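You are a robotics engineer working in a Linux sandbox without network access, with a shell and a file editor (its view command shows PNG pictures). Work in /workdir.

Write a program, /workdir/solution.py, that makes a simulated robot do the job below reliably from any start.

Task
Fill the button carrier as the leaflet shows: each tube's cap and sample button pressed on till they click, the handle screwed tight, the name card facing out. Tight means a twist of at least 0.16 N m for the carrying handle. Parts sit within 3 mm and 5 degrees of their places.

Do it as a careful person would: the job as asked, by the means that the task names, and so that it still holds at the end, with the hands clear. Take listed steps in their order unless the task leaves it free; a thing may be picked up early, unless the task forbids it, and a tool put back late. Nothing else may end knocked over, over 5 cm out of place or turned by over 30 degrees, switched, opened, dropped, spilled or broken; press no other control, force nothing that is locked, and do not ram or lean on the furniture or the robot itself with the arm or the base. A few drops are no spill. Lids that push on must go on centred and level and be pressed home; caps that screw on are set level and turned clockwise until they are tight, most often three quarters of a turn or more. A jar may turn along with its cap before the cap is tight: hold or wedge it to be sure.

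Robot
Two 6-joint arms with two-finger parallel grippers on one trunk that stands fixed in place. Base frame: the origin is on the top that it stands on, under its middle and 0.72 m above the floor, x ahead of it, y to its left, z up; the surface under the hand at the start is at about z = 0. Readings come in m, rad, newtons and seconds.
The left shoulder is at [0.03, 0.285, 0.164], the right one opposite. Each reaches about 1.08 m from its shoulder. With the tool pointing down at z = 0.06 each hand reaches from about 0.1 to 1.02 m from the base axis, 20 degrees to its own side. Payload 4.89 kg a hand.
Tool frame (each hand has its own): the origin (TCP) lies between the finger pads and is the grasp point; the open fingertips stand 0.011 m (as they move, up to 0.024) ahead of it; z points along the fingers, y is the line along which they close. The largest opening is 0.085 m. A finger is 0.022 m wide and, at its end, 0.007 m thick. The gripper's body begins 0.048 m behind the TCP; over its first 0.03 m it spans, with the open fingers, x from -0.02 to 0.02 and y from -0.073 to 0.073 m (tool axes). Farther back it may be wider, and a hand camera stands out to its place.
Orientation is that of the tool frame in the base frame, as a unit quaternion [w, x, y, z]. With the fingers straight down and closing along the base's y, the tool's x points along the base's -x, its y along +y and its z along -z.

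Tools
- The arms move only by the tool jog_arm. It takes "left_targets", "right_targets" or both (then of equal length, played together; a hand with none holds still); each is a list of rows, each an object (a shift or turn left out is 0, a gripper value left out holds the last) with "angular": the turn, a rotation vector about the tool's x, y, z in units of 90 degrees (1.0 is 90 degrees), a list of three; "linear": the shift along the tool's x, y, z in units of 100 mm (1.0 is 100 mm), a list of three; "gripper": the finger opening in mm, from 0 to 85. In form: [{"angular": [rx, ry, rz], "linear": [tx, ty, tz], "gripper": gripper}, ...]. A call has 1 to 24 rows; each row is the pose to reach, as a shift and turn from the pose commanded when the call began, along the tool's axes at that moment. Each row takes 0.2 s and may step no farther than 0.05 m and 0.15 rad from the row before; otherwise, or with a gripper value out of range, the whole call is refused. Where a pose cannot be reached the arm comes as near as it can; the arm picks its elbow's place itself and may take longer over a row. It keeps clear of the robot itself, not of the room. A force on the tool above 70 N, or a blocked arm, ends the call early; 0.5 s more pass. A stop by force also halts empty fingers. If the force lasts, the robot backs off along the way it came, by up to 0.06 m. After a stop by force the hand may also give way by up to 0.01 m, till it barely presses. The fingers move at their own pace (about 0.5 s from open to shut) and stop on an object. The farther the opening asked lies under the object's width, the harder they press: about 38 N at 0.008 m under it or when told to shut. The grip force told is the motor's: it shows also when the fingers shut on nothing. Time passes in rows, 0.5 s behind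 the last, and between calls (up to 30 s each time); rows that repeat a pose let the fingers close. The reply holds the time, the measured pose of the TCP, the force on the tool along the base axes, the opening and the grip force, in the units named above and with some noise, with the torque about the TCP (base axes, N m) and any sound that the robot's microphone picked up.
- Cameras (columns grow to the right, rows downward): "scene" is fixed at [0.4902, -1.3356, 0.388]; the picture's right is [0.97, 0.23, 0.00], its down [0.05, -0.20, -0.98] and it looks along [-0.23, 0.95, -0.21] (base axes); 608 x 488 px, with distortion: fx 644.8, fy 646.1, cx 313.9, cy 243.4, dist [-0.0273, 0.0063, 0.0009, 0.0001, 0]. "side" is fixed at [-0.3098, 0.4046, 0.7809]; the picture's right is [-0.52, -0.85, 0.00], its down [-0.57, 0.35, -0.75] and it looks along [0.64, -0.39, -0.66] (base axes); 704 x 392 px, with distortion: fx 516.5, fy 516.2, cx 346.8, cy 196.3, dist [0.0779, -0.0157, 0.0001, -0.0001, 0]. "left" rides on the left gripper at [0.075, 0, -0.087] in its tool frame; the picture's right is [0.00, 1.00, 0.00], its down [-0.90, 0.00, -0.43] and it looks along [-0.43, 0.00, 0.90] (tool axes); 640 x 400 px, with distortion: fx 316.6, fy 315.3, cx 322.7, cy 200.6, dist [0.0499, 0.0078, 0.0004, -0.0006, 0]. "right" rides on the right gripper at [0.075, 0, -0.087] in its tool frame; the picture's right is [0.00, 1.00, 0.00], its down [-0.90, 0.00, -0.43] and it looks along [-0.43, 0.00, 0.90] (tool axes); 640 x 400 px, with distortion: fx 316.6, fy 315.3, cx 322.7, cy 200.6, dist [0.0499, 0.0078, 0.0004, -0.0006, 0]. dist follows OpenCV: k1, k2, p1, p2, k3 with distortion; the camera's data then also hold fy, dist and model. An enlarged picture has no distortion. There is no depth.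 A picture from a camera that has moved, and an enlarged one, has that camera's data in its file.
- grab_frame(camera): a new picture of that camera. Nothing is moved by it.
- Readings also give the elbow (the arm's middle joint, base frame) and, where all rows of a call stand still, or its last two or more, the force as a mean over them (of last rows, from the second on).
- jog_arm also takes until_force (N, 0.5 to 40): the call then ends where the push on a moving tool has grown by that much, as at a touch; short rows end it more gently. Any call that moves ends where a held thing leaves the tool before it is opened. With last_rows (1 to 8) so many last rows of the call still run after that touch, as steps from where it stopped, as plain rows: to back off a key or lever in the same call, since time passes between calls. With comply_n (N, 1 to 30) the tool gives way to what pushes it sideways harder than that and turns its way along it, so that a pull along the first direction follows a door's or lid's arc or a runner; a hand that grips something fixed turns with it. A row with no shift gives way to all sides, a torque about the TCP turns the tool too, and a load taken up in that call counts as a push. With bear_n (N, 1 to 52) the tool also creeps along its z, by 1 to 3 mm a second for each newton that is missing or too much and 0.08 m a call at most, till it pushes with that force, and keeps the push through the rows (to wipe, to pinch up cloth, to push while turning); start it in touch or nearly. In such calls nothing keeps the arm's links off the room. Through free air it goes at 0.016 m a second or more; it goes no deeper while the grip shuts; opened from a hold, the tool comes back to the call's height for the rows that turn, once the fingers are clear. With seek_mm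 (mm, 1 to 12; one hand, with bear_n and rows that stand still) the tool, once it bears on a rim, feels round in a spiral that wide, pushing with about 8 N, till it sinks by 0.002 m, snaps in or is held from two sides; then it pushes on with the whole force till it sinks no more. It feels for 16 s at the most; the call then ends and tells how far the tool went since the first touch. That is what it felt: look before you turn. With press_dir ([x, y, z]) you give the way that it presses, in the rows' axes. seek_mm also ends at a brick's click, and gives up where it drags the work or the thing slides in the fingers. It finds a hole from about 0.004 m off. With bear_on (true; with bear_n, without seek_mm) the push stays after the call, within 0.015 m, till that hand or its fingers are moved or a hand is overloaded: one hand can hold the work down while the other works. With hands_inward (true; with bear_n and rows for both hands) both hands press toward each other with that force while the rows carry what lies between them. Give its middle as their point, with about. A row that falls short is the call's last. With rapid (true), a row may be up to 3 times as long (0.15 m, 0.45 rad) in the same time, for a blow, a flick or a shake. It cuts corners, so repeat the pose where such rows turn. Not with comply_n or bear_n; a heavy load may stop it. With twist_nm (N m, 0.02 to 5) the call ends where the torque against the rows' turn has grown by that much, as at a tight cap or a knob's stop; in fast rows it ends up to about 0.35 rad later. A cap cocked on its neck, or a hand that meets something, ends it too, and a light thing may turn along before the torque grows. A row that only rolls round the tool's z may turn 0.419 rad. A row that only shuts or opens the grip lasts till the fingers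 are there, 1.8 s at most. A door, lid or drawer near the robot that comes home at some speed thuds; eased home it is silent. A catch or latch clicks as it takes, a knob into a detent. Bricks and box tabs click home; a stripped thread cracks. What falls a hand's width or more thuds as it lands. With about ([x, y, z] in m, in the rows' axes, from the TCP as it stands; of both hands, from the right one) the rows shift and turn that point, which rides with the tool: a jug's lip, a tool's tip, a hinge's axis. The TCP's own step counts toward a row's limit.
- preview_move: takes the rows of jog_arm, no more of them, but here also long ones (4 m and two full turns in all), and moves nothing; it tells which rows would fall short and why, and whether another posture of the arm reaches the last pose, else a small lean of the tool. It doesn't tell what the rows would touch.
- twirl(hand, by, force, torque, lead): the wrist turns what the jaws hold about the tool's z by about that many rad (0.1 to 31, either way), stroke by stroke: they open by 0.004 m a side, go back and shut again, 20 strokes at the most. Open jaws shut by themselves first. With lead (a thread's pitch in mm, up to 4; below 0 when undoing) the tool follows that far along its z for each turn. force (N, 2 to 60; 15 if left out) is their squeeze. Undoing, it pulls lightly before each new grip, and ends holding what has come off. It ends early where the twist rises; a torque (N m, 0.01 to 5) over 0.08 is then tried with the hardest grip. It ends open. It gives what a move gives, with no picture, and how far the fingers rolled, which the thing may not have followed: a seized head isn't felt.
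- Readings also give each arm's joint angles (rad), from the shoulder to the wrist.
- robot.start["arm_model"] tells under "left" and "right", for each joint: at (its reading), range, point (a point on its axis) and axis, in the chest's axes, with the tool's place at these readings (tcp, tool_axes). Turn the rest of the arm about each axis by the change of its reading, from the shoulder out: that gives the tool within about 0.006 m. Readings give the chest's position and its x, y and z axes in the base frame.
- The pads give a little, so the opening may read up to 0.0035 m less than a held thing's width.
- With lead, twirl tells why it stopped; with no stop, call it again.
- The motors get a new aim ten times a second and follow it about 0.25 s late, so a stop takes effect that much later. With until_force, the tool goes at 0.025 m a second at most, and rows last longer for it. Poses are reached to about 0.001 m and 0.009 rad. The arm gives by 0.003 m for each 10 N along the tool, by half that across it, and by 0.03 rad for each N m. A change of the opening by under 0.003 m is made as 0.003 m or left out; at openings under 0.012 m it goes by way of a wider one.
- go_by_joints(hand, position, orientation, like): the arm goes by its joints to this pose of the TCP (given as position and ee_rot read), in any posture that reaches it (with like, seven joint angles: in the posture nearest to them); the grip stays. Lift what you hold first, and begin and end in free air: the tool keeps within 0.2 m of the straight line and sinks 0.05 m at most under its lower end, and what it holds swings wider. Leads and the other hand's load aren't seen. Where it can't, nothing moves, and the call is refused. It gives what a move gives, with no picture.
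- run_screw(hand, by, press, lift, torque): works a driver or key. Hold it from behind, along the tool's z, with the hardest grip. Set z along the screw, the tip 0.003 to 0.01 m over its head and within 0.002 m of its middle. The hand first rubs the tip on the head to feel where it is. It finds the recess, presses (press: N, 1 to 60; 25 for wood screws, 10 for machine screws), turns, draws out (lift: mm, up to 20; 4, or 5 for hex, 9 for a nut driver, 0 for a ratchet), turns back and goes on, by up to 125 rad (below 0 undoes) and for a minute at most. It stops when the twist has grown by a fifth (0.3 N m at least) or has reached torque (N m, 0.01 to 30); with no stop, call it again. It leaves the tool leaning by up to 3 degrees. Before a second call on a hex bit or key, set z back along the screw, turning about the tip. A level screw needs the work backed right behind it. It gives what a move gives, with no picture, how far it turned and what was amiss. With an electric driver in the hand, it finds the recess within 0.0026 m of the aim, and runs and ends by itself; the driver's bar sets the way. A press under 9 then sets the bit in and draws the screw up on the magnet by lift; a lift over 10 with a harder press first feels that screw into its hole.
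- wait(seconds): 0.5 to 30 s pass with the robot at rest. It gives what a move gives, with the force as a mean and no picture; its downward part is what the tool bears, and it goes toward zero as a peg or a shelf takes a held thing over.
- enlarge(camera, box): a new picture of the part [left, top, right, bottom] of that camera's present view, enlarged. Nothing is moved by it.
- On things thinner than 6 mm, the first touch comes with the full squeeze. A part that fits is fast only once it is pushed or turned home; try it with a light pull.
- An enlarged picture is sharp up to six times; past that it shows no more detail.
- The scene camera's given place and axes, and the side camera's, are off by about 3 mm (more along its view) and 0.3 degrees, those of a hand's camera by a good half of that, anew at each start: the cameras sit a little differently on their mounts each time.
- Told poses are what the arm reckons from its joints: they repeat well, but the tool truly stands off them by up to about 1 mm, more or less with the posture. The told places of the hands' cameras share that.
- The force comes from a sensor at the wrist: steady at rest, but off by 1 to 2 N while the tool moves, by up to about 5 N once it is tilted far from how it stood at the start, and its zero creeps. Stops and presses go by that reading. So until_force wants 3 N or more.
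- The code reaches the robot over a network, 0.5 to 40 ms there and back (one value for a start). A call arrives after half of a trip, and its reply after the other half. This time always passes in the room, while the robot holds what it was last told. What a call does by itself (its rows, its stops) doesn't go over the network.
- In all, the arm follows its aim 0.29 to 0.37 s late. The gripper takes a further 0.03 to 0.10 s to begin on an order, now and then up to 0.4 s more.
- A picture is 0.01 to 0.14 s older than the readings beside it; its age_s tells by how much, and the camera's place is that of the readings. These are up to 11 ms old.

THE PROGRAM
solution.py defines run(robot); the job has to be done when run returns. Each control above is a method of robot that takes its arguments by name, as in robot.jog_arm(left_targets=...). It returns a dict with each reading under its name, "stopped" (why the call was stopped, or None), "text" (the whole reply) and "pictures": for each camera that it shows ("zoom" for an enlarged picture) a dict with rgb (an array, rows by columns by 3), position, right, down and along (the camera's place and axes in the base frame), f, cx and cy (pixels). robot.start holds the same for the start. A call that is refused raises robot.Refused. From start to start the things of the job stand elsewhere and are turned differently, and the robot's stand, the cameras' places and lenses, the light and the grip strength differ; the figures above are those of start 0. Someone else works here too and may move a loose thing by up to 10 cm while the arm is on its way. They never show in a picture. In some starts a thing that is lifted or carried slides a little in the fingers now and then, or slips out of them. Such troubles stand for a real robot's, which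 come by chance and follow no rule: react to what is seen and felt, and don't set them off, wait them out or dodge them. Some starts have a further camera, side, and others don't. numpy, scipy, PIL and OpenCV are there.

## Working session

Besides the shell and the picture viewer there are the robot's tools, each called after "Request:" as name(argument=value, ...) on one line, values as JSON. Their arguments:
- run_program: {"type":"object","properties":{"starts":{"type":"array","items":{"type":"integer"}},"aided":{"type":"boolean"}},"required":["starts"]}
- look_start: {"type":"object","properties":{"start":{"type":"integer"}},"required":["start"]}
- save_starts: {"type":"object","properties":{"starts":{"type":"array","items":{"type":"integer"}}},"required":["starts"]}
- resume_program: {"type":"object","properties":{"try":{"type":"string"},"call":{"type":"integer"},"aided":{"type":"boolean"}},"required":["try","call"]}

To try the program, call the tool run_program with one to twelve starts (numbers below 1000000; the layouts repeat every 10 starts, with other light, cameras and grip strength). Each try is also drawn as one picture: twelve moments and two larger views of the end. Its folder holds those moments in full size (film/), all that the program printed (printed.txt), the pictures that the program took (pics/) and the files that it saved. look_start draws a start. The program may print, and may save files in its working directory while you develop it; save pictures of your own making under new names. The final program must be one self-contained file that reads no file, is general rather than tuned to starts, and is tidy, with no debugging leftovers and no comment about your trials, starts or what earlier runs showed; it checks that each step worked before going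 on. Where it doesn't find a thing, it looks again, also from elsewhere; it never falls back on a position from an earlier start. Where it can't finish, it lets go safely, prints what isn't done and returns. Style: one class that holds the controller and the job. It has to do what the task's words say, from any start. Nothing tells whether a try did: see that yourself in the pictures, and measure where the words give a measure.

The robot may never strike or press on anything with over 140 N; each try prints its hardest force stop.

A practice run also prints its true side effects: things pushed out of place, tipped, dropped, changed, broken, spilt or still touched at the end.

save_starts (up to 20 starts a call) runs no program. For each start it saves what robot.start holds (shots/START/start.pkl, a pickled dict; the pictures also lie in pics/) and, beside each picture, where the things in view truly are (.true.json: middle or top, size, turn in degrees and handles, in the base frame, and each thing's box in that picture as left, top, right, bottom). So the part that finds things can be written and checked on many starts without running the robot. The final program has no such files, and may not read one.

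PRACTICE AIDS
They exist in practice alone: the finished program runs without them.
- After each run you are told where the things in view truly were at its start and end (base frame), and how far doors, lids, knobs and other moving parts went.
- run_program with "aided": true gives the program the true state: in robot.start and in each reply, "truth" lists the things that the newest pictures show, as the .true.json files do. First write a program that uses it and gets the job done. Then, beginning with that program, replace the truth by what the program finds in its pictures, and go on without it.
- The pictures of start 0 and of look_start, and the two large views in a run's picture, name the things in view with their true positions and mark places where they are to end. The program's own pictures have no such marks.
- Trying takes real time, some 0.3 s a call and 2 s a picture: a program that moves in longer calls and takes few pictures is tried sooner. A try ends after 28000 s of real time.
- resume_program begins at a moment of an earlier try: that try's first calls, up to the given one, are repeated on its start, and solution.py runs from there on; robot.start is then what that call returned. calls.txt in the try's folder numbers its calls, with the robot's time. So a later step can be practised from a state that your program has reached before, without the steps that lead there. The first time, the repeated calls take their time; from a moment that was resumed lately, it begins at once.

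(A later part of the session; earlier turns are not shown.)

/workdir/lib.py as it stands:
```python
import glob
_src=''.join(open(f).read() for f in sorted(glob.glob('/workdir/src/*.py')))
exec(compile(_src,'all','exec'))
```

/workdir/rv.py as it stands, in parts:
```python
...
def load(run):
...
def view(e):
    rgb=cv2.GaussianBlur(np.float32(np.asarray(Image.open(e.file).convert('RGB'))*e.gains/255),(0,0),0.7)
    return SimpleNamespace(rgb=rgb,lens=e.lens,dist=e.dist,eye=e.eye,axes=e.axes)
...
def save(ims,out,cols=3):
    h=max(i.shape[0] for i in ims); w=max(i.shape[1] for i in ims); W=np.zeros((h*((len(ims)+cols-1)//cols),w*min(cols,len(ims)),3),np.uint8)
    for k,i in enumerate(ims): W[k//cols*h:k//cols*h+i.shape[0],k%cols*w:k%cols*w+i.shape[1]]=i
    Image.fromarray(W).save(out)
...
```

Request:
run_program(starts=[40,43,44,45,46,47], aided=true)

```text
start 40: the program ran to its end; ended at 967 s after 422 calls; force stops 0; side effects: tubes yellow button on the floor; picture: runs/026_start40/film.png
truly, at the start (base frame, m): pink button tube middle [0.281, 0.287, 0.053], turned -105.0 degrees; yellow button tube middle [0.33, 0.203, 0.053], turned -105.0 degrees; teal button tube middle [0.263, 0.221, 0.053], turned -105.0 degrees; blue button tube middle [0.366, 0.334, 0.053], turned -105.0 degrees; purple button tube middle [0.299, 0.353, 0.053], turned -105.0 degrees; orange button tube middle [0.348, 0.269, 0.053], turned -105.0 degrees; name card middle [0.099, 0.274, 0.033], turned -98.0 degrees; pink cap middle [0.224, -0.29, 0.01], turned 165.0 degrees; pink sample button middle [0.302, -0.297, 0.018], turned -177.0 degrees; yellow cap middle [0.168, -0.373, 0.01], turned -160.0 degrees; yellow sample button middle [0.307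, -0.396, 0.018], turned -177.0 degrees; teal cap middle [0.232, -0.169, 0.01], turned -173.0 degrees; teal sample button middle [0.299, -0.247, 0.018], turned -177.0 degrees; blue cap middle [0.092, -0.276, 0.01], turned 170.0 degrees; blue sample button middle [0.31, -0.446, 0.018], turned -177.0 degrees; purple cap middle [0.238, -0.352, 0.01], turned -180.0 degrees
truly, at the end (base frame, m): pink button tube middle [0.252, 0.042, 0.056], turned -152.0 degrees; yellow button tube middle [0.252, -0.026, 0.056], turned -135.0 degrees; teal button tube middle [0.252, -0.093, 0.056], turned -150.0 degrees; blue button tube middle [0.168, 0.042, 0.056], turned -166.0 degrees; purple button tube middle [0.188, 0.019, 0.044], turned 143.0 degrees; orange button tube middle [0.168, -0.094, 0.056], turned -165.0 degrees; name card middle [0.162, 0.258, 0.001], turned -98.0 degrees; pink cap middle [0.252, 0.042, 0.101], turned 180.0 degrees; pink sample button middle [0.252, 0.042, 0.111], turned -163.0 degrees; yellow cap middle [0.252, -0.026, 0.101], turned 140.0 degrees; yellow sample button middle [0.166, 0.041, -0.713], turned -112.0 degrees; teal cap middle [0.252, -0.093, 0.101], turned -173.0 degrees; teal sample button middle [0.252, -0.093, 0.111], turned -177.0 degrees; blue cap middle [0.168, 0.042, 0.101], turned -100.0 degrees; blue sample button middle [0.168, 0.042, 0.111], turned 34.0 degrees; purple cap middle [0.238, -0.352, 0.01], turned -180.0 degrees
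[171|82]   hold 0.0285 34 moved (4.6 0.9 -0.0) dr 0.6678 [0.525 2.465] [truth-exp (-0.7 0.2 -12.5) tilt 0 yaw -178]
[175|85]   lower 13.09 (0.1 -0.4 13.1) (-0.80 1.20 1.40) True
[179|88]   lower 13.18 (0.3 -1.3 13.2) (0.50 -1.80 0.40) True
[183|91]   lower 13.05 (0.5 0.6 13.0) (0.70 2.00 0.60) True
[187|94]   lower 13.18 (-0.5 0.4 13.2) (0.30 -0.20 0.80) True
[190|97]   lower 12.95 (0.9 0.0 13.0) (1.20 0.60 0.90) True
[194|100]   lower 13 (-1.0 -0.1 13.0) (-0.60 -2.30 1.10) True
[198|103]   lower 13.01 (1.2 0.3 13.0) (1.70 1.20 0.90) True
[202|106]   lower 13.17 (-1.1 0.9 13.2) (-0.40 3.50 1.70) True
[206|109]   lower 12.85 (0.8 -1.0 12.8) (1.30 0.60 1.10) True
[208|111] TROUBLE the purple tube doesn't go in [left (167.2 -24.3 149.0) 0.0285]
[208|112]   truth [(168.0 -27.0 80.0) 2]
[211|114]     heard thud
[214|116]   truth [(188.0 20.0 44.0) 90]
[572|292]     STOP jog_arm stopped in row 14 (left hand): the held thing left the tool; the commanded pose is now the measured one
[572|292] TROUBLE the yellow button is not in the fingers [left (324.4 -25.2 112.4) 0.0155]
[572|293]   truth [(323.0 -26.0 -11.0) 0]
[580|297]   truth [(306.0 -23.0 -9.0) 0]
[585|300]     MOVED yellow sample button (306.0 -23.0 -9.0) (295.0 -20.0 -11.0) 0
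[598|306]     MOVED yellow sample button (295.0 -20.0 -11.0) (263.0 -15.0 -10.0) 0
[608|313]     MOVED yellow sample button (263.0 -15.0 -10.0) (239.0 -9.0 -11.0) 0
[621|320]     MOVED yellow sample button (239.0 -9.0 -11.0) (207.0 -2.0 -11.0) 0
[646|328]     MOVED yellow sample button (207.0 -2.0 -11.0) (141.0 12.0 -9.0) 0
[646|329]     MOVED yellow sample button (141.0 12.0 -9.0) (141.0 12.0 -12.0) 0
[656|335]     MOVED yellow sample button (141.0 12.0 -12.0) (117.0 18.0 -9.0) 0
[669|342]     MOVED yellow sample button (117.0 18.0 -9.0) (87.0 25.0 -12.0) 0
[685|348]     MOVED yellow sample button (87.0 25.0 -12.0) (53.0 33.0 -9.0) 0
[689|350]     heard thud, thud
[695|355]     MOVED yellow sample button (53.0 33.0 -9.0) (166.0 41.0 -713.0) 180
[889|389]   twist 0.265
[891|390]   search card (99.0 273.0 58.0)
[899|393]   found (97.5 273.0 58.0)
[903|395]   card (-0.2 1.2 0.0) -1 0 1 [truth-exp (1.7 -0.2 0.0) tilt 0 yaw -99]
[920|402]     STOP jog_arm stopped in row 13 (right hand): the held thing left the tool; the commanded pose is now the measured one
[920|402] TROUBLE the card is not in the fingers [right (147.7 255.7 68.5) 0]
[920|403]   truth [(162.0 258.0 1.0) 90]
[931|408]   truth [(162.0 258.0 1.0) 90]
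[967|421] END []

start 43: the program ran to its end; ended at 989 s after 407 calls; force stops 0; side effects: none; picture: runs/026_start43/film.png
truly, at the start (base frame, m): pink button tube middle [0.294, 0.259, 0.053], turned -108.0 degrees; yellow button tube middle [0.339, 0.172, 0.053], turned -108.0 degrees; teal button tube middle [0.273, 0.194, 0.053], turned -108.0 degrees; blue button tube middle [0.381, 0.302, 0.053], turned -108.0 degrees; purple button tube middle [0.315, 0.323, 0.053], turned -108.0 degrees; orange button tube middle [0.36, 0.237, 0.053], turned -108.0 degrees; name card middle [0.168, 0.355, 0.033], turned -97.0 degrees; pink cap middle [0.228, -0.3, 0.01], turned 153.0 degrees; pink sample button middle [0.314, -0.329, 0.018], turned -177.0 degrees; yellow cap middle [0.164, -0.369, 0.01], turned 153.0 degrees; yellow sample button middle [0.32, -0.428, 0.018], turned -177.0 degrees; teal cap middle [0.218, -0.175, 0.01], turned -177.0 degrees; teal sample button middle [0.311, -0.279, 0.018], turned -177.0 degrees; blue cap middle [0.05, -0.219, 0.01], turned -177.0 degrees; blue sample button middle [0.322, -0.478, 0.018], turned -177.0 degrees; purple cap middle [0.225, -0.391, 0.01], turned -177.0 degrees
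truly, at the end (base frame, m): pink button tube middle [0.252, 0.042, 0.056], turned -152.0 degrees; yellow button tube middle [0.313, -0.003, 0.048], turned -143.0 degrees; teal button tube middle [0.252, -0.094, 0.056], turned -138.0 degrees; blue button tube middle [0.167, 0.043, 0.056], turned -169.0 degrees; purple button tube middle [0.168, -0.026, 0.056], turned -108.0 degrees; orange button tube middle [0.168, -0.094, 0.056], turned -108.0 degrees; name card middle [0.127, -0.024, 0.034], turned -90.0 degrees; pink cap middle [0.252, 0.042, 0.101], turned 168.0 degrees; pink sample button middle [0.252, 0.042, 0.111], turned -169.0 degrees; yellow cap middle [0.164, -0.369, 0.01], turned 153.0 degrees; yellow sample button middle [0.318, -0.429, 0.018], turned -177.0 degrees; teal cap middle [0.252, -0.094, 0.101], turned -177.0 degrees; teal sample button middle [0.252, -0.094, 0.111], turned -177.0 degrees; blue cap middle [0.167, 0.043, 0.101], turned -147.0 degrees; blue sample button middle [0.167, 0.043, 0.111], turned -72.0 degrees; purple cap middle [0.168, -0.026, 0.101], turned -162.0 degrees
[67|34]     STOP jog_arm stopped in row 22 (left hand): the held thing left the tool; the commanded pose is now the measured one
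[67|34] TROUBLE the yellow tube is not in the fingers [left (314.2 -2.3 139.6) 0.0224]
[67|35]   truth [(313.0 -4.0 48.0) 0]
[74|39]   truth [(313.0 -3.0 48.0) 0]
[652|312]     heard thud
[652|312]     STOP jog_arm stopped in row 14 (right hand): the held thing left the tool; the commanded pose is now the measured one
[652|312] TROUBLE the purple button is not in the fingers [right (92.4 -65.5 137.4) 0.0156]
[652|313]   truth None
[659|317]   truth None
[766|363]   lower 14 (0.0 -0.1 14.0) (0.0 200.0 400.0) True
[932|380]   twist 0.255
[934|381]   search card (166.5 352.5 58.0)
[938|383]   found (166.5 354.0 58.0)
[942|385]   card (1.2 0.3 0.0) -1 0 1 [truth-exp (0.3 0.7 -0.0) tilt 0 yaw -97]
[972|398]   lower 7.745 (0.1 0.2 7.7) (700.0 500.0 100.0) True
[984|405]   card (0.7 1.7 0.0) -1 0.1335 0.9839 [truth-exp (0.8 0.4 0.0) tilt 0 yaw -90]
[988|406] END []

start 44: the program ran to its end; ended at 895 s after 393 calls; force stops 0; side effects: tubes yellow button does not stay where it was left; picture: runs/026_start44/film.png
truly, at the start (base frame, m): pink button tube middle [0.31, 0.264, 0.053], turned -101.0 degrees; yellow button tube middle [0.366, 0.184, 0.053], turned -101.0 degrees; teal button tube middle [0.297, 0.197, 0.053], turned -101.0 degrees; blue button tube middle [0.392, 0.317, 0.053], turned -101.0 degrees; purple button tube middle [0.323, 0.331, 0.053], turned -101.0 degrees; orange button tube middle [0.379, 0.25, 0.053], turned -101.0 degrees; name card middle [-0.025, 0.281, 0.033], turned -93.0 degrees; pink cap middle [0.167, -0.208, 0.01], turned -175.0 degrees; pink sample button middle [0.263, -0.166, 0.018], turned 175.0 degrees; yellow cap middle [0.055, -0.281, 0.01], turned 166.0 degrees; yellow sample button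 middle [0.255, -0.266, 0.018], turned 175.0 degrees; teal cap middle [0.162, -0.099, 0.01], turned 170.0 degrees; teal sample button middle [0.267, -0.116, 0.018], turned 175.0 degrees; blue cap middle [0.067, -0.205, 0.01], turned -179.0 degrees; blue sample button middle [0.251, -0.316, 0.018], turned 175.0 degrees; purple cap middle [0.141, -0.301, 0.01], turned -158.0 degrees
truly, at the end (base frame, m): pink button tube middle [0.202, 0.144, 0.056], turned -132.0 degrees; yellow button tube middle [0.202, 0.076, 0.056], turned -130.0 degrees; teal button tube middle [0.202, 0.007, 0.056], turned -131.0 degrees; blue button tube middle [0.118, 0.143, 0.056], turned -161.0 degrees; purple button tube middle [0.118, 0.075, 0.056], turned -177.0 degrees; orange button tube middle [0.118, 0.007, 0.056], turned -162.0 degrees; name card middle [-0.025, 0.281, 0.033], turned -93.0 degrees; pink cap middle [0.202, 0.144, 0.101], turned -145.0 degrees; pink sample button middle [0.202, 0.144, 0.111], turned -155.0 degrees; yellow cap middle [0.202, 0.076, 0.101], turned -105.0 degrees; yellow sample button middle [-0.216, 0.322, -0.015], turned 164.0 degrees; teal cap middle [0.202, 0.007, 0.101], turned -176.0 degrees; teal sample button middle [0.202, 0.007, 0.111], turned 175.0 degrees; blue cap middle [0.116, 0.142, 0.106], turned -151.0 degrees; blue sample button middle [0.251, -0.316, 0.018], turned 175.0 degrees; purple cap middle [0.118, 0.075, 0.101], turned 127.0 degrees
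[20|11]    card (-24.0 259.5 58.0) 21.52
[355|180]   hold 0.0357 17.3 moved (-4.0 0.4 0.0) dr 0.8985 [0.8667 4.788] [truth-exp (1.0 0.6 4.9) tilt 0 yaw -150]
[360|183]   lower 6.38 (-0.1 -0.4 6.4) (0.80 -0.80 -0.10) True
[375|194] TROUBLE the blue cap doesn't click [left (117.0 143.4 175.4) 0.0357]
[375|195]   truth [(116.0 141.0 106.0) 17]
[382|199]   truth [(116.0 141.0 106.0) 17]
[544|281]     STOP jog_arm stopped in row 22 (left hand): the held thing left the tool; the commanded pose is now the measured one
[544|281] TROUBLE the yellow button is not in the fingers [left (317.7 -47.5 40.3) 0.0156]
[544|282]   truth [(314.0 -58.0 2.0) 1]
[551|286]   truth [(299.0 -50.0 -11.0) 0]
[556|289]     MOVED yellow sample button (299.0 -50.0 -11.0) (288.0 -43.0 -11.0) 0
[570|296]     MOVED yellow sample button (288.0 -43.0 -11.0) (256.0 -27.0 -11.0) 0
[579|303]     MOVED yellow sample button (256.0 -27.0 -12.0) (237.0 -17.0 -12.0) 0
[592|311]     MOVED yellow sample button (237.0 -17.0 -12.0) (209.0 -3.0 -11.0) 0
[608|318]     MOVED yellow sample button (209.0 -3.0 -11.0) (173.0 17.0 -11.0) 0
[618|325]     MOVED yellow sample button (173.0 17.0 -12.0) (152.0 27.0 -11.0) 0
[632|333]     MOVED yellow sample button (152.0 27.0 -11.0) (120.0 45.0 -11.0) 0
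[648|339]     MOVED yellow sample button (120.0 45.0 -11.0) (84.0 65.0 -10.0) 0
[658|346]     MOVED yellow sample button (84.0 65.0 -11.0) (64.0 76.0 -10.0) 0
[670|353]     MOVED yellow sample button (64.0 76.0 -10.0) (38.0 89.0 -11.0) 0
[687|359]     MOVED yellow sample button (38.0 89.0 -11.0) (6.0 109.0 -11.0) 0
[696|366]     MOVED yellow sample button (6.0 109.0 -12.0) (-12.0 120.0 -9.0) 0
[843|376]   twist 0.275
[846|377]   search card (-24.0 259.5 58.0)
[848|379]     MOVED yellow sample button (-12.0 120.0 -9.0) (-217.0 279.0 -15.0) 0
[848|379]   found (-25.5 280.5 58.0)
[848|379] TROUBLE the card can't be made out [left (157.9 75.4 215.5) 0.0315]
[848|380]     MOVED yellow sample button (-217.0 279.0 -15.0) (-215.0 279.0 -10.0) 0
[848|380]   truth [(-25.0 281.0 33.0) 0]
[857|384]     MOVED yellow sample button (-215.0 279.0 -10.0) (-215.0 284.0 -14.0) 0
[857|384]   truth [(-25.0 281.0 33.0) 0]
[871|387]     MOVED yellow sample button (-215.0 284.0 -14.0) (-217.0 297.0 -14.0) 0
[892|390]     MOVED yellow sample button (-217.0 297.0 -14.0) (-216.0 320.0 -15.0) 0
[895|392] END []

start 45: the program ran to its end; ended at 1070 s after 448 calls; force stops 0; side effects: none; picture: runs/026_start45/film.png
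truly, at the start (base frame, m): pink button tube middle [0.276, 0.249, 0.053], turned -58.0 degrees; yellow button tube middle [0.371, 0.229, 0.053], turned -58.0 degrees; teal button tube middle [0.312, 0.192, 0.053], turned -58.0 degrees; blue button tube middle [0.299, 0.344, 0.053], turned -58.0 degrees; purple button tube middle [0.24, 0.307, 0.053], turned -58.0 degrees; orange button tube middle [0.335, 0.286, 0.053], turned -58.0 degrees; name card middle [0.096, 0.234, 0.033], turned -128.0 degrees; pink cap middle [0.213, -0.302, 0.01], turned 178.0 degrees; pink sample button middle [0.309, -0.35, 0.018], turned 175.0 degrees; yellow cap middle [0.024, -0.301, 0.01], turned -175.0 degrees; yellow sample button middle [0.301, -0.45, 0.018], turned 175.0 degrees; teal cap middle [0.332, -0.115, 0.01], turned 162.0 degrees; teal sample button middle [0.313, -0.3, 0.018], turned 175.0 degrees; blue cap middle [0.079, -0.315, 0.01], turned 175.0 degrees; blue sample button middle [0.296, -0.5, 0.018], turned 175.0 degrees; purple cap middle [0.15, -0.322, 0.01], turned -179.0 degrees
truly, at the end (base frame, m): pink button tube middle [0.252, 0.043, 0.056], turned -88.0 degrees; yellow button tube middle [0.252, -0.025, 0.056], turned -101.0 degrees; teal button tube middle [0.252, -0.094, 0.056], turned -87.0 degrees; blue button tube middle [0.168, 0.042, 0.056], turned -133.0 degrees; purple button tube middle [0.168, -0.026, 0.056], turned -73.0 degrees; orange button tube middle [0.168, -0.093, 0.056], turned -72.0 degrees; name card middle [0.127, -0.025, 0.034], turned -90.0 degrees; pink cap middle [0.252, 0.043, 0.101], turned -151.0 degrees; pink sample button middle [0.252, 0.043, 0.111], turned -170.0 degrees; yellow cap middle [0.252, -0.025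, 0.101], turned -55.0 degrees; yellow sample button middle [0.252, -0.025, 0.111], turned -95.0 degrees; teal cap middle [0.252, -0.094, 0.101], turned 162.0 degrees; teal sample button middle [0.252, -0.094, 0.111], turned 175.0 degrees; blue cap middle [0.168, 0.042, 0.101], turned -34.0 degrees; blue sample button middle [0.175, 0.148, 0.007], turned 161.0 degrees; purple cap middle [0.168, -0.026, 0.101], turned -165.0 degrees
[210|100]   hold 0.0285 21.7 moved (2.4 1.0 0.0) dr -0.3623 [0.8667 3.277] [truth-exp (0.0 -0.2 -2.7) tilt 0 yaw -71]
[698|330]     STOP jog_arm stopped in row 7 (left hand): the held thing left the tool; the commanded pose is now the measured one
[698|330] TROUBLE the blue button is not in the fingers [left (167.4 41.9 179.4) 0.0156]
[698|331]   truth [(154.0 164.0 21.0) 98]
[704|335]   truth [(175.0 148.0 7.0) 180]
[852|401]   lower 13.89 (0.0 0.3 13.9) (400.0 0.0 0.0) True
[1008|418]   twist 0.265
[1010|419]   search card (97.5 235.5 58.0)
[1017|422]   found (97.5 232.5 58.0)
[1023|424]   card (-1.3 0.4 0.0) -1 0 1 [truth-exp (-0.2 1.1 0.0) tilt 0 yaw -128]
[1049|436]   lower 11.72 (0.3 0.4 11.7) (0.0 500.0 700.0) True
[1053|439]   lower 12.02 (0.4 -0.2 12.0) (-0.10 1.00 0.70) True
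[1065|446]   card (0.4 0.7 0.0) -1 0.1574 1 [truth-exp (-0.2 -0.5 0.0) tilt 0 yaw -90]
[1070|447] END []

start 46: the program ran to its end; ended at 876 s after 427 calls; force stops 0; side effects: none; picture: runs/026_start46/film.png
truly, at the start (base frame, m): pink button tube middle [0.28, 0.255, 0.053], turned -95.0 degrees; yellow button tube middle [0.345, 0.181, 0.053], turned -95.0 degrees; teal button tube middle [0.275, 0.187, 0.053], turned -95.0 degrees; blue button tube middle [0.355, 0.317, 0.053], turned -95.0 degrees; purple button tube middle [0.286, 0.323, 0.053], turned -95.0 degrees; orange button tube middle [0.35, 0.249, 0.053], turned -95.0 degrees; name card middle [0.049, 0.228, 0.033], turned -92.0 degrees; pink cap middle [0.255, -0.298, 0.01], turned -180.0 degrees; pink sample button middle [0.335, -0.321, 0.018], turned 179.0 degrees; yellow cap middle [0.064, -0.309, 0.01], turned 152.0 degrees; yellow sample button middle [0.333, -0.421, 0.018], turned 179.0 degrees; teal cap middle [0.1, -0.244, 0.01], turned -177.0 degrees; teal sample button middle [0.335, -0.271, 0.018], turned 179.0 degrees; blue cap middle [0.198, -0.302, 0.01], turned 176.0 degrees; blue sample button middle [0.332, -0.471, 0.018], turned 179.0 degrees; purple cap middle [0.257, -0.405, 0.01], turned -160.0 degrees
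truly, at the end (base frame, m): pink button tube middle [0.253, 0.043, 0.056], turned -125.0 degrees; yellow button tube middle [0.252, -0.025, 0.056], turned -124.0 degrees; teal button tube middle [0.252, -0.094, 0.056], turned -125.0 degrees; blue button tube middle [0.168, 0.043, 0.056], turned -154.0 degrees; purple button tube middle [0.168, -0.025, 0.056], turned -170.0 degrees; orange button tube middle [0.168, -0.094, 0.056], turned -155.0 degrees; name card middle [0.127, -0.025, 0.034], turned -90.0 degrees; pink cap middle [0.253, 0.043, 0.101], turned -158.0 degrees; pink sample button middle [0.253, 0.043, 0.111], turned -166.0 degrees; yellow cap middle [0.252, -0.025, 0.101], turned -73.0 degrees; yellow sample button middle [0.252, -0.025, 0.111], turned -166.0 degrees; teal cap middle [0.252, -0.094, 0.101], turned -162.0 degrees; teal sample button middle [0.252, -0.094, 0.111], turned 179.0 degrees; blue cap middle [0.168, 0.043, 0.101], turned -172.0 degrees; blue sample button middle [0.168, 0.043, 0.111], turned -83.0 degrees; purple cap middle [0.168, -0.025, 0.101], turned -150.0 degrees
[381|184]   seat None None [0.4917 2.943]
[804|392]     STOP jog_arm stopped in row 7 (right hand): the held thing left the tool; the commanded pose is now the measured one
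[804|392] TROUBLE the handle is not in the fingers [right (49.2 113.6 190.5) 0.0245]
[804|393]   truth None
[812|397]   truth None
[827|405]   search card (49.5 225.0 58.0)
[831|407]   found (51.0 229.5 58.0)
[835|409]   card (-0.9 -0.5 0.0) -1 0 0.9677 [truth-exp (-1.1 -1.0 0.0) tilt 0 yaw -92]
[872|425]   card (0.3 -0.8 0.0) -1 0.133 1 [truth-exp (-1.2 0.6 0.0) tilt 0 yaw -90]
[876|426] END []

start 47: the program ran to its end; ended at 948 s after 472 calls; force stops 0; side effects: none; picture: runs/026_start47/film.png
truly, at the start (base frame, m): pink button tube middle [0.313, 0.254, 0.053], turned -95.0 degrees; yellow button tube middle [0.377, 0.181, 0.053], turned -95.0 degrees; teal button tube middle [0.308, 0.187, 0.053], turned -95.0 degrees; blue button tube middle [0.388, 0.317, 0.053], turned -95.0 degrees; purple button tube middle [0.318, 0.322, 0.053], turned -95.0 degrees; orange button tube middle [0.383, 0.249, 0.053], turned -95.0 degrees; name card middle [0.222, 0.389, 0.033], turned -97.0 degrees; pink cap middle [0.23, -0.274, 0.01], turned -178.0 degrees; pink sample button middle [0.298, -0.269, 0.018], turned 177.0 degrees; yellow cap middle [0.171, -0.359, 0.01], turned 161.0 degrees; yellow sample button middle [0.292, -0.369, 0.018], turned 177.0 degrees; teal cap middle [0.217, -0.165, 0.01], turned -175.0 degrees; teal sample button middle [0.301, -0.219, 0.018], turned 177.0 degrees; blue cap middle [0.074, -0.25, 0.01], turned -179.0 degrees; blue sample button middle [0.29, -0.419, 0.018], turned 177.0 degrees; purple cap middle [0.233, -0.33, 0.01], turned 180.0 degrees
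truly, at the end (base frame, m): pink button tube middle [0.252, 0.093, 0.056], turned -125.0 degrees; yellow button tube middle [0.252, 0.025, 0.056], turned -124.0 degrees; teal button tube middle [0.252, -0.044, 0.056], turned -125.0 degrees; blue button tube middle [0.168, 0.093, 0.056], turned -155.0 degrees; purple button tube middle [0.168, 0.025, 0.056], turned -155.0 degrees; orange button tube middle [0.168, -0.043, 0.056], turned -155.0 degrees; name card middle [0.127, 0.027, 0.04], turned -90.0 degrees; pink cap middle [0.252, 0.093, 0.101], turned -149.0 degrees; pink sample button middle [0.252, 0.093, 0.111], turned -139.0 degrees; yellow cap middle [0.252, 0.025, 0.101], turned 102.0 degrees; yellow sample button middle [0.252, 0.025, 0.111], turned -168.0 degrees; teal cap middle [0.252, -0.044, 0.101], turned -160.0 degrees; teal sample button middle [0.252, -0.044, 0.111], turned 177.0 degrees; blue cap middle [0.168, 0.093, 0.101], turned -149.0 degrees; blue sample button middle [0.168, 0.093, 0.111], turned -168.0 degrees; purple cap middle [0.168, 0.025, 0.101], turned -150.0 degrees
[740|366]     heard thud
[740|366]     STOP jog_arm stopped in row 7 (left hand): the held thing left the tool; the commanded pose is now the measured one
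[740|366] TROUBLE the orange button is not in the fingers [left (150.2 -116.5 158.9) 0.0168]
[740|367]   truth None
[748|371]   truth None
[809|399] TROUBLE the handle is not in its place [right (210.2 24.3 214.9) 0.0317]
[809|400]   truth None
[816|404]   truth None
[840|413]   search card (220.5 387.0 58.0)
[844|415]   found (220.5 387.0 58.0)
[850|417]   card (2.5 1.5 0.0) -1 0 1 [truth-exp (-1.0 0.5 0.0) tilt 0 yaw -97]
[877|428]   hold 0.0019 31.7 moved (0.0 0.0 0.0) dr 0.09298 [0.5 2.817] [truth-exp (-0.6 1.9 -3.3) tilt 5 yaw -90]
[881|431]   lower 12.16 (-0.6 -0.3 12.2) (-0.80 0.00 1.10) True
[885|434]   lower 12.46 (-0.2 0.3 12.5) (-1.60 -0.50 0.60) True
[888|437]   lower 12.2 (-0.6 -0.5 12.2) (-1.50 0.10 0.90) True
[890|439]   lower 15.86 (-1.5 -0.4 15.9) (-1.90 0.10 0.10) True
[894|442]   lower 12.26 (-0.3 0.1 12.3) (-0.70 -0.40 1.10) True
[896|444]   lower 16.21 (-1.6 -0.3 16.2) (-1.40 -0.70 0.20) True
[900|447]   lower 12.15 (0.4 -0.4 12.2) (-0.40 0.00 1.50) True
[903|449]   lower 15.85 (-1.4 0.1 15.8) (-1.80 -0.20 0.20) True
[906|452]   lower 12.5 (0.1 -0.2 12.5) (-0.50 0.80 0.80) True
[909|454] TROUBLE the card doesn't go in [right (128.5 25.0 99.3) 0.0019]
[909|455]   truth [(126.0 29.0 67.0) 5]
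[915|459]   truth [(127.0 27.0 40.0) 9]
[948|471] END []
```

```bash
cd /workdir && grep -A14 "FIT blue cap" runs/026_start44/log.txt | cut -c1-170; grep -A12 "FIT handle" runs/026_start47/log.txt | cut -c1-170; grep -h -B1 -A0 "  lower" runs/025_start4[19]/log.txt | grep lower | awk '{printf "%s ", $3} END {print ""}'
cat > t33.py <<'E'
from rv import *
ims=[]
for s,now,whys in ((44,'blue cap',('check_hold',)),(47,'handle',('check_hold','see_seated')),(46,'handle',('_fit',)),(43,'purple button',('_fit',)),(47,'orange button',('_fit',)),(45,'blue button',('_fit',)),(40,'card',('_fit',))):
    E=[e for e in load(f'026_start{s}') if e.now==now and e.why in whys]
    if whys==('_fit',): E=E[1:3]
    for e in E: print(s,now,e.n,e.why); ims.append(cv2.resize(np.uint8(np.clip(view(e).rgb,0,1)*255),(480,300)))
save(ims,'v/a.png',3)
E
python3 t33.py
```

```text
[331|170] FIT blue cap
[331|170]   plan left cost 0.5945 tilt 0 (0.0 0.0 6.9) 0.2
[333|171]     fingers 53 53.7 0
[336|173]   spot (-0.8 2.1 0.0) [1 4.908] [truth-exp (1.0 -0.8 0.3) tilt 0 yaw -179]
[341|176]     fingers 30 36 17.9
[355|180]   hold 0.0357 17.3 moved (-4.0 0.4 0.0) dr 0.8985 [0.8667 4.788] [truth-exp (1.0 0.6 4.9) tilt 0 yaw -150]
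[355|181]   seat (117.0 143.3 110.0) (-0.5 -0.5 0.0) [0.85 3.879]
[360|183]   lower 6.38 (-0.1 -0.4 6.4) (0.80 -0.80 -0.10) True
[364|186]   lower 5.126 (1.1 -0.6 5.1) (700.0 -300.0 -500.0) True
[365|187]     fingers 53 53.1 0.1
[369|190]   seated (-1.1 -0.3 1.0) [0.7333 4.513] [truth-exp (-0.4 -2.4 4.3) tilt 19 yaw -151]
[370|191]     fingers 0 0 18.8
[375|194] TROUBLE the blue cap doesn't click [left (117.0 143.4 175.4) 0.0357]
[375|194]   width 0 18.4
[375|195]   truth [(116.0 141.0 106.0) 17]
[769|380] FIT handle
[769|380]   plan right cost 0.4685 tilt 0 (0.0 0.0 -0.6) 0.2
[771|381]     fingers 48 48.3 0.1
[786|386]   spot (2.3 3.4 0.0) [0.6667 3.014] no truth
[792|389]     fingers 25 31.7 22.9
[800|392]   hold 0.0317 22.5 moved (-0.5 -0.5 -0.0) dr -0.08863 [0.6167 2.635] no truth
[800|393]   seat (211.5 24.9 170.0) (1.1 0.2 0.0) [0.3509 1.758]
[805|395]   lower 5.003 (-0.0 1.1 5.0) (-1.30 1.80 -2.90) True
[806|396]     fingers 48 48.3 0.1
[809|399] TROUBLE the handle is not in its place [right (210.2 24.3 214.9) 0.0317]
[809|399]   width 0.0483 0.1
[809|400]   truth None
[812|402]     fingers 85 85.1 0.1
0.4019 0.4 0.001805 -0.09833 0.8987 0.1997 0.6037 0.8259 1.001 0.8007 1.001 1.005 0.6992 1.198 0.9019 0.09924 0.6992 1 5.205 -0.03862 -0.0985 -0.201 -0.1035 -0.001353 -0.09853 -0.101 1.301 1.46 1.2 1.097 1.099 1.401 0.4034 0.3012 0.3002 0.4025 0.401 0.2024 4.903 -0.2011 
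44 blue cap 180 check_hold
47 handle 392 check_hold
47 handle 399 see_seated
46 handle 397 _fit
46 handle 399 _fit
43 purple button 317 _fit
43 purple button 319 _fit
47 orange button 371 _fit
47 orange button 373 _fit
45 blue button 335 _fit
45 blue button 337 _fit
40 card 408 _fit
40 card 412 _fit
```

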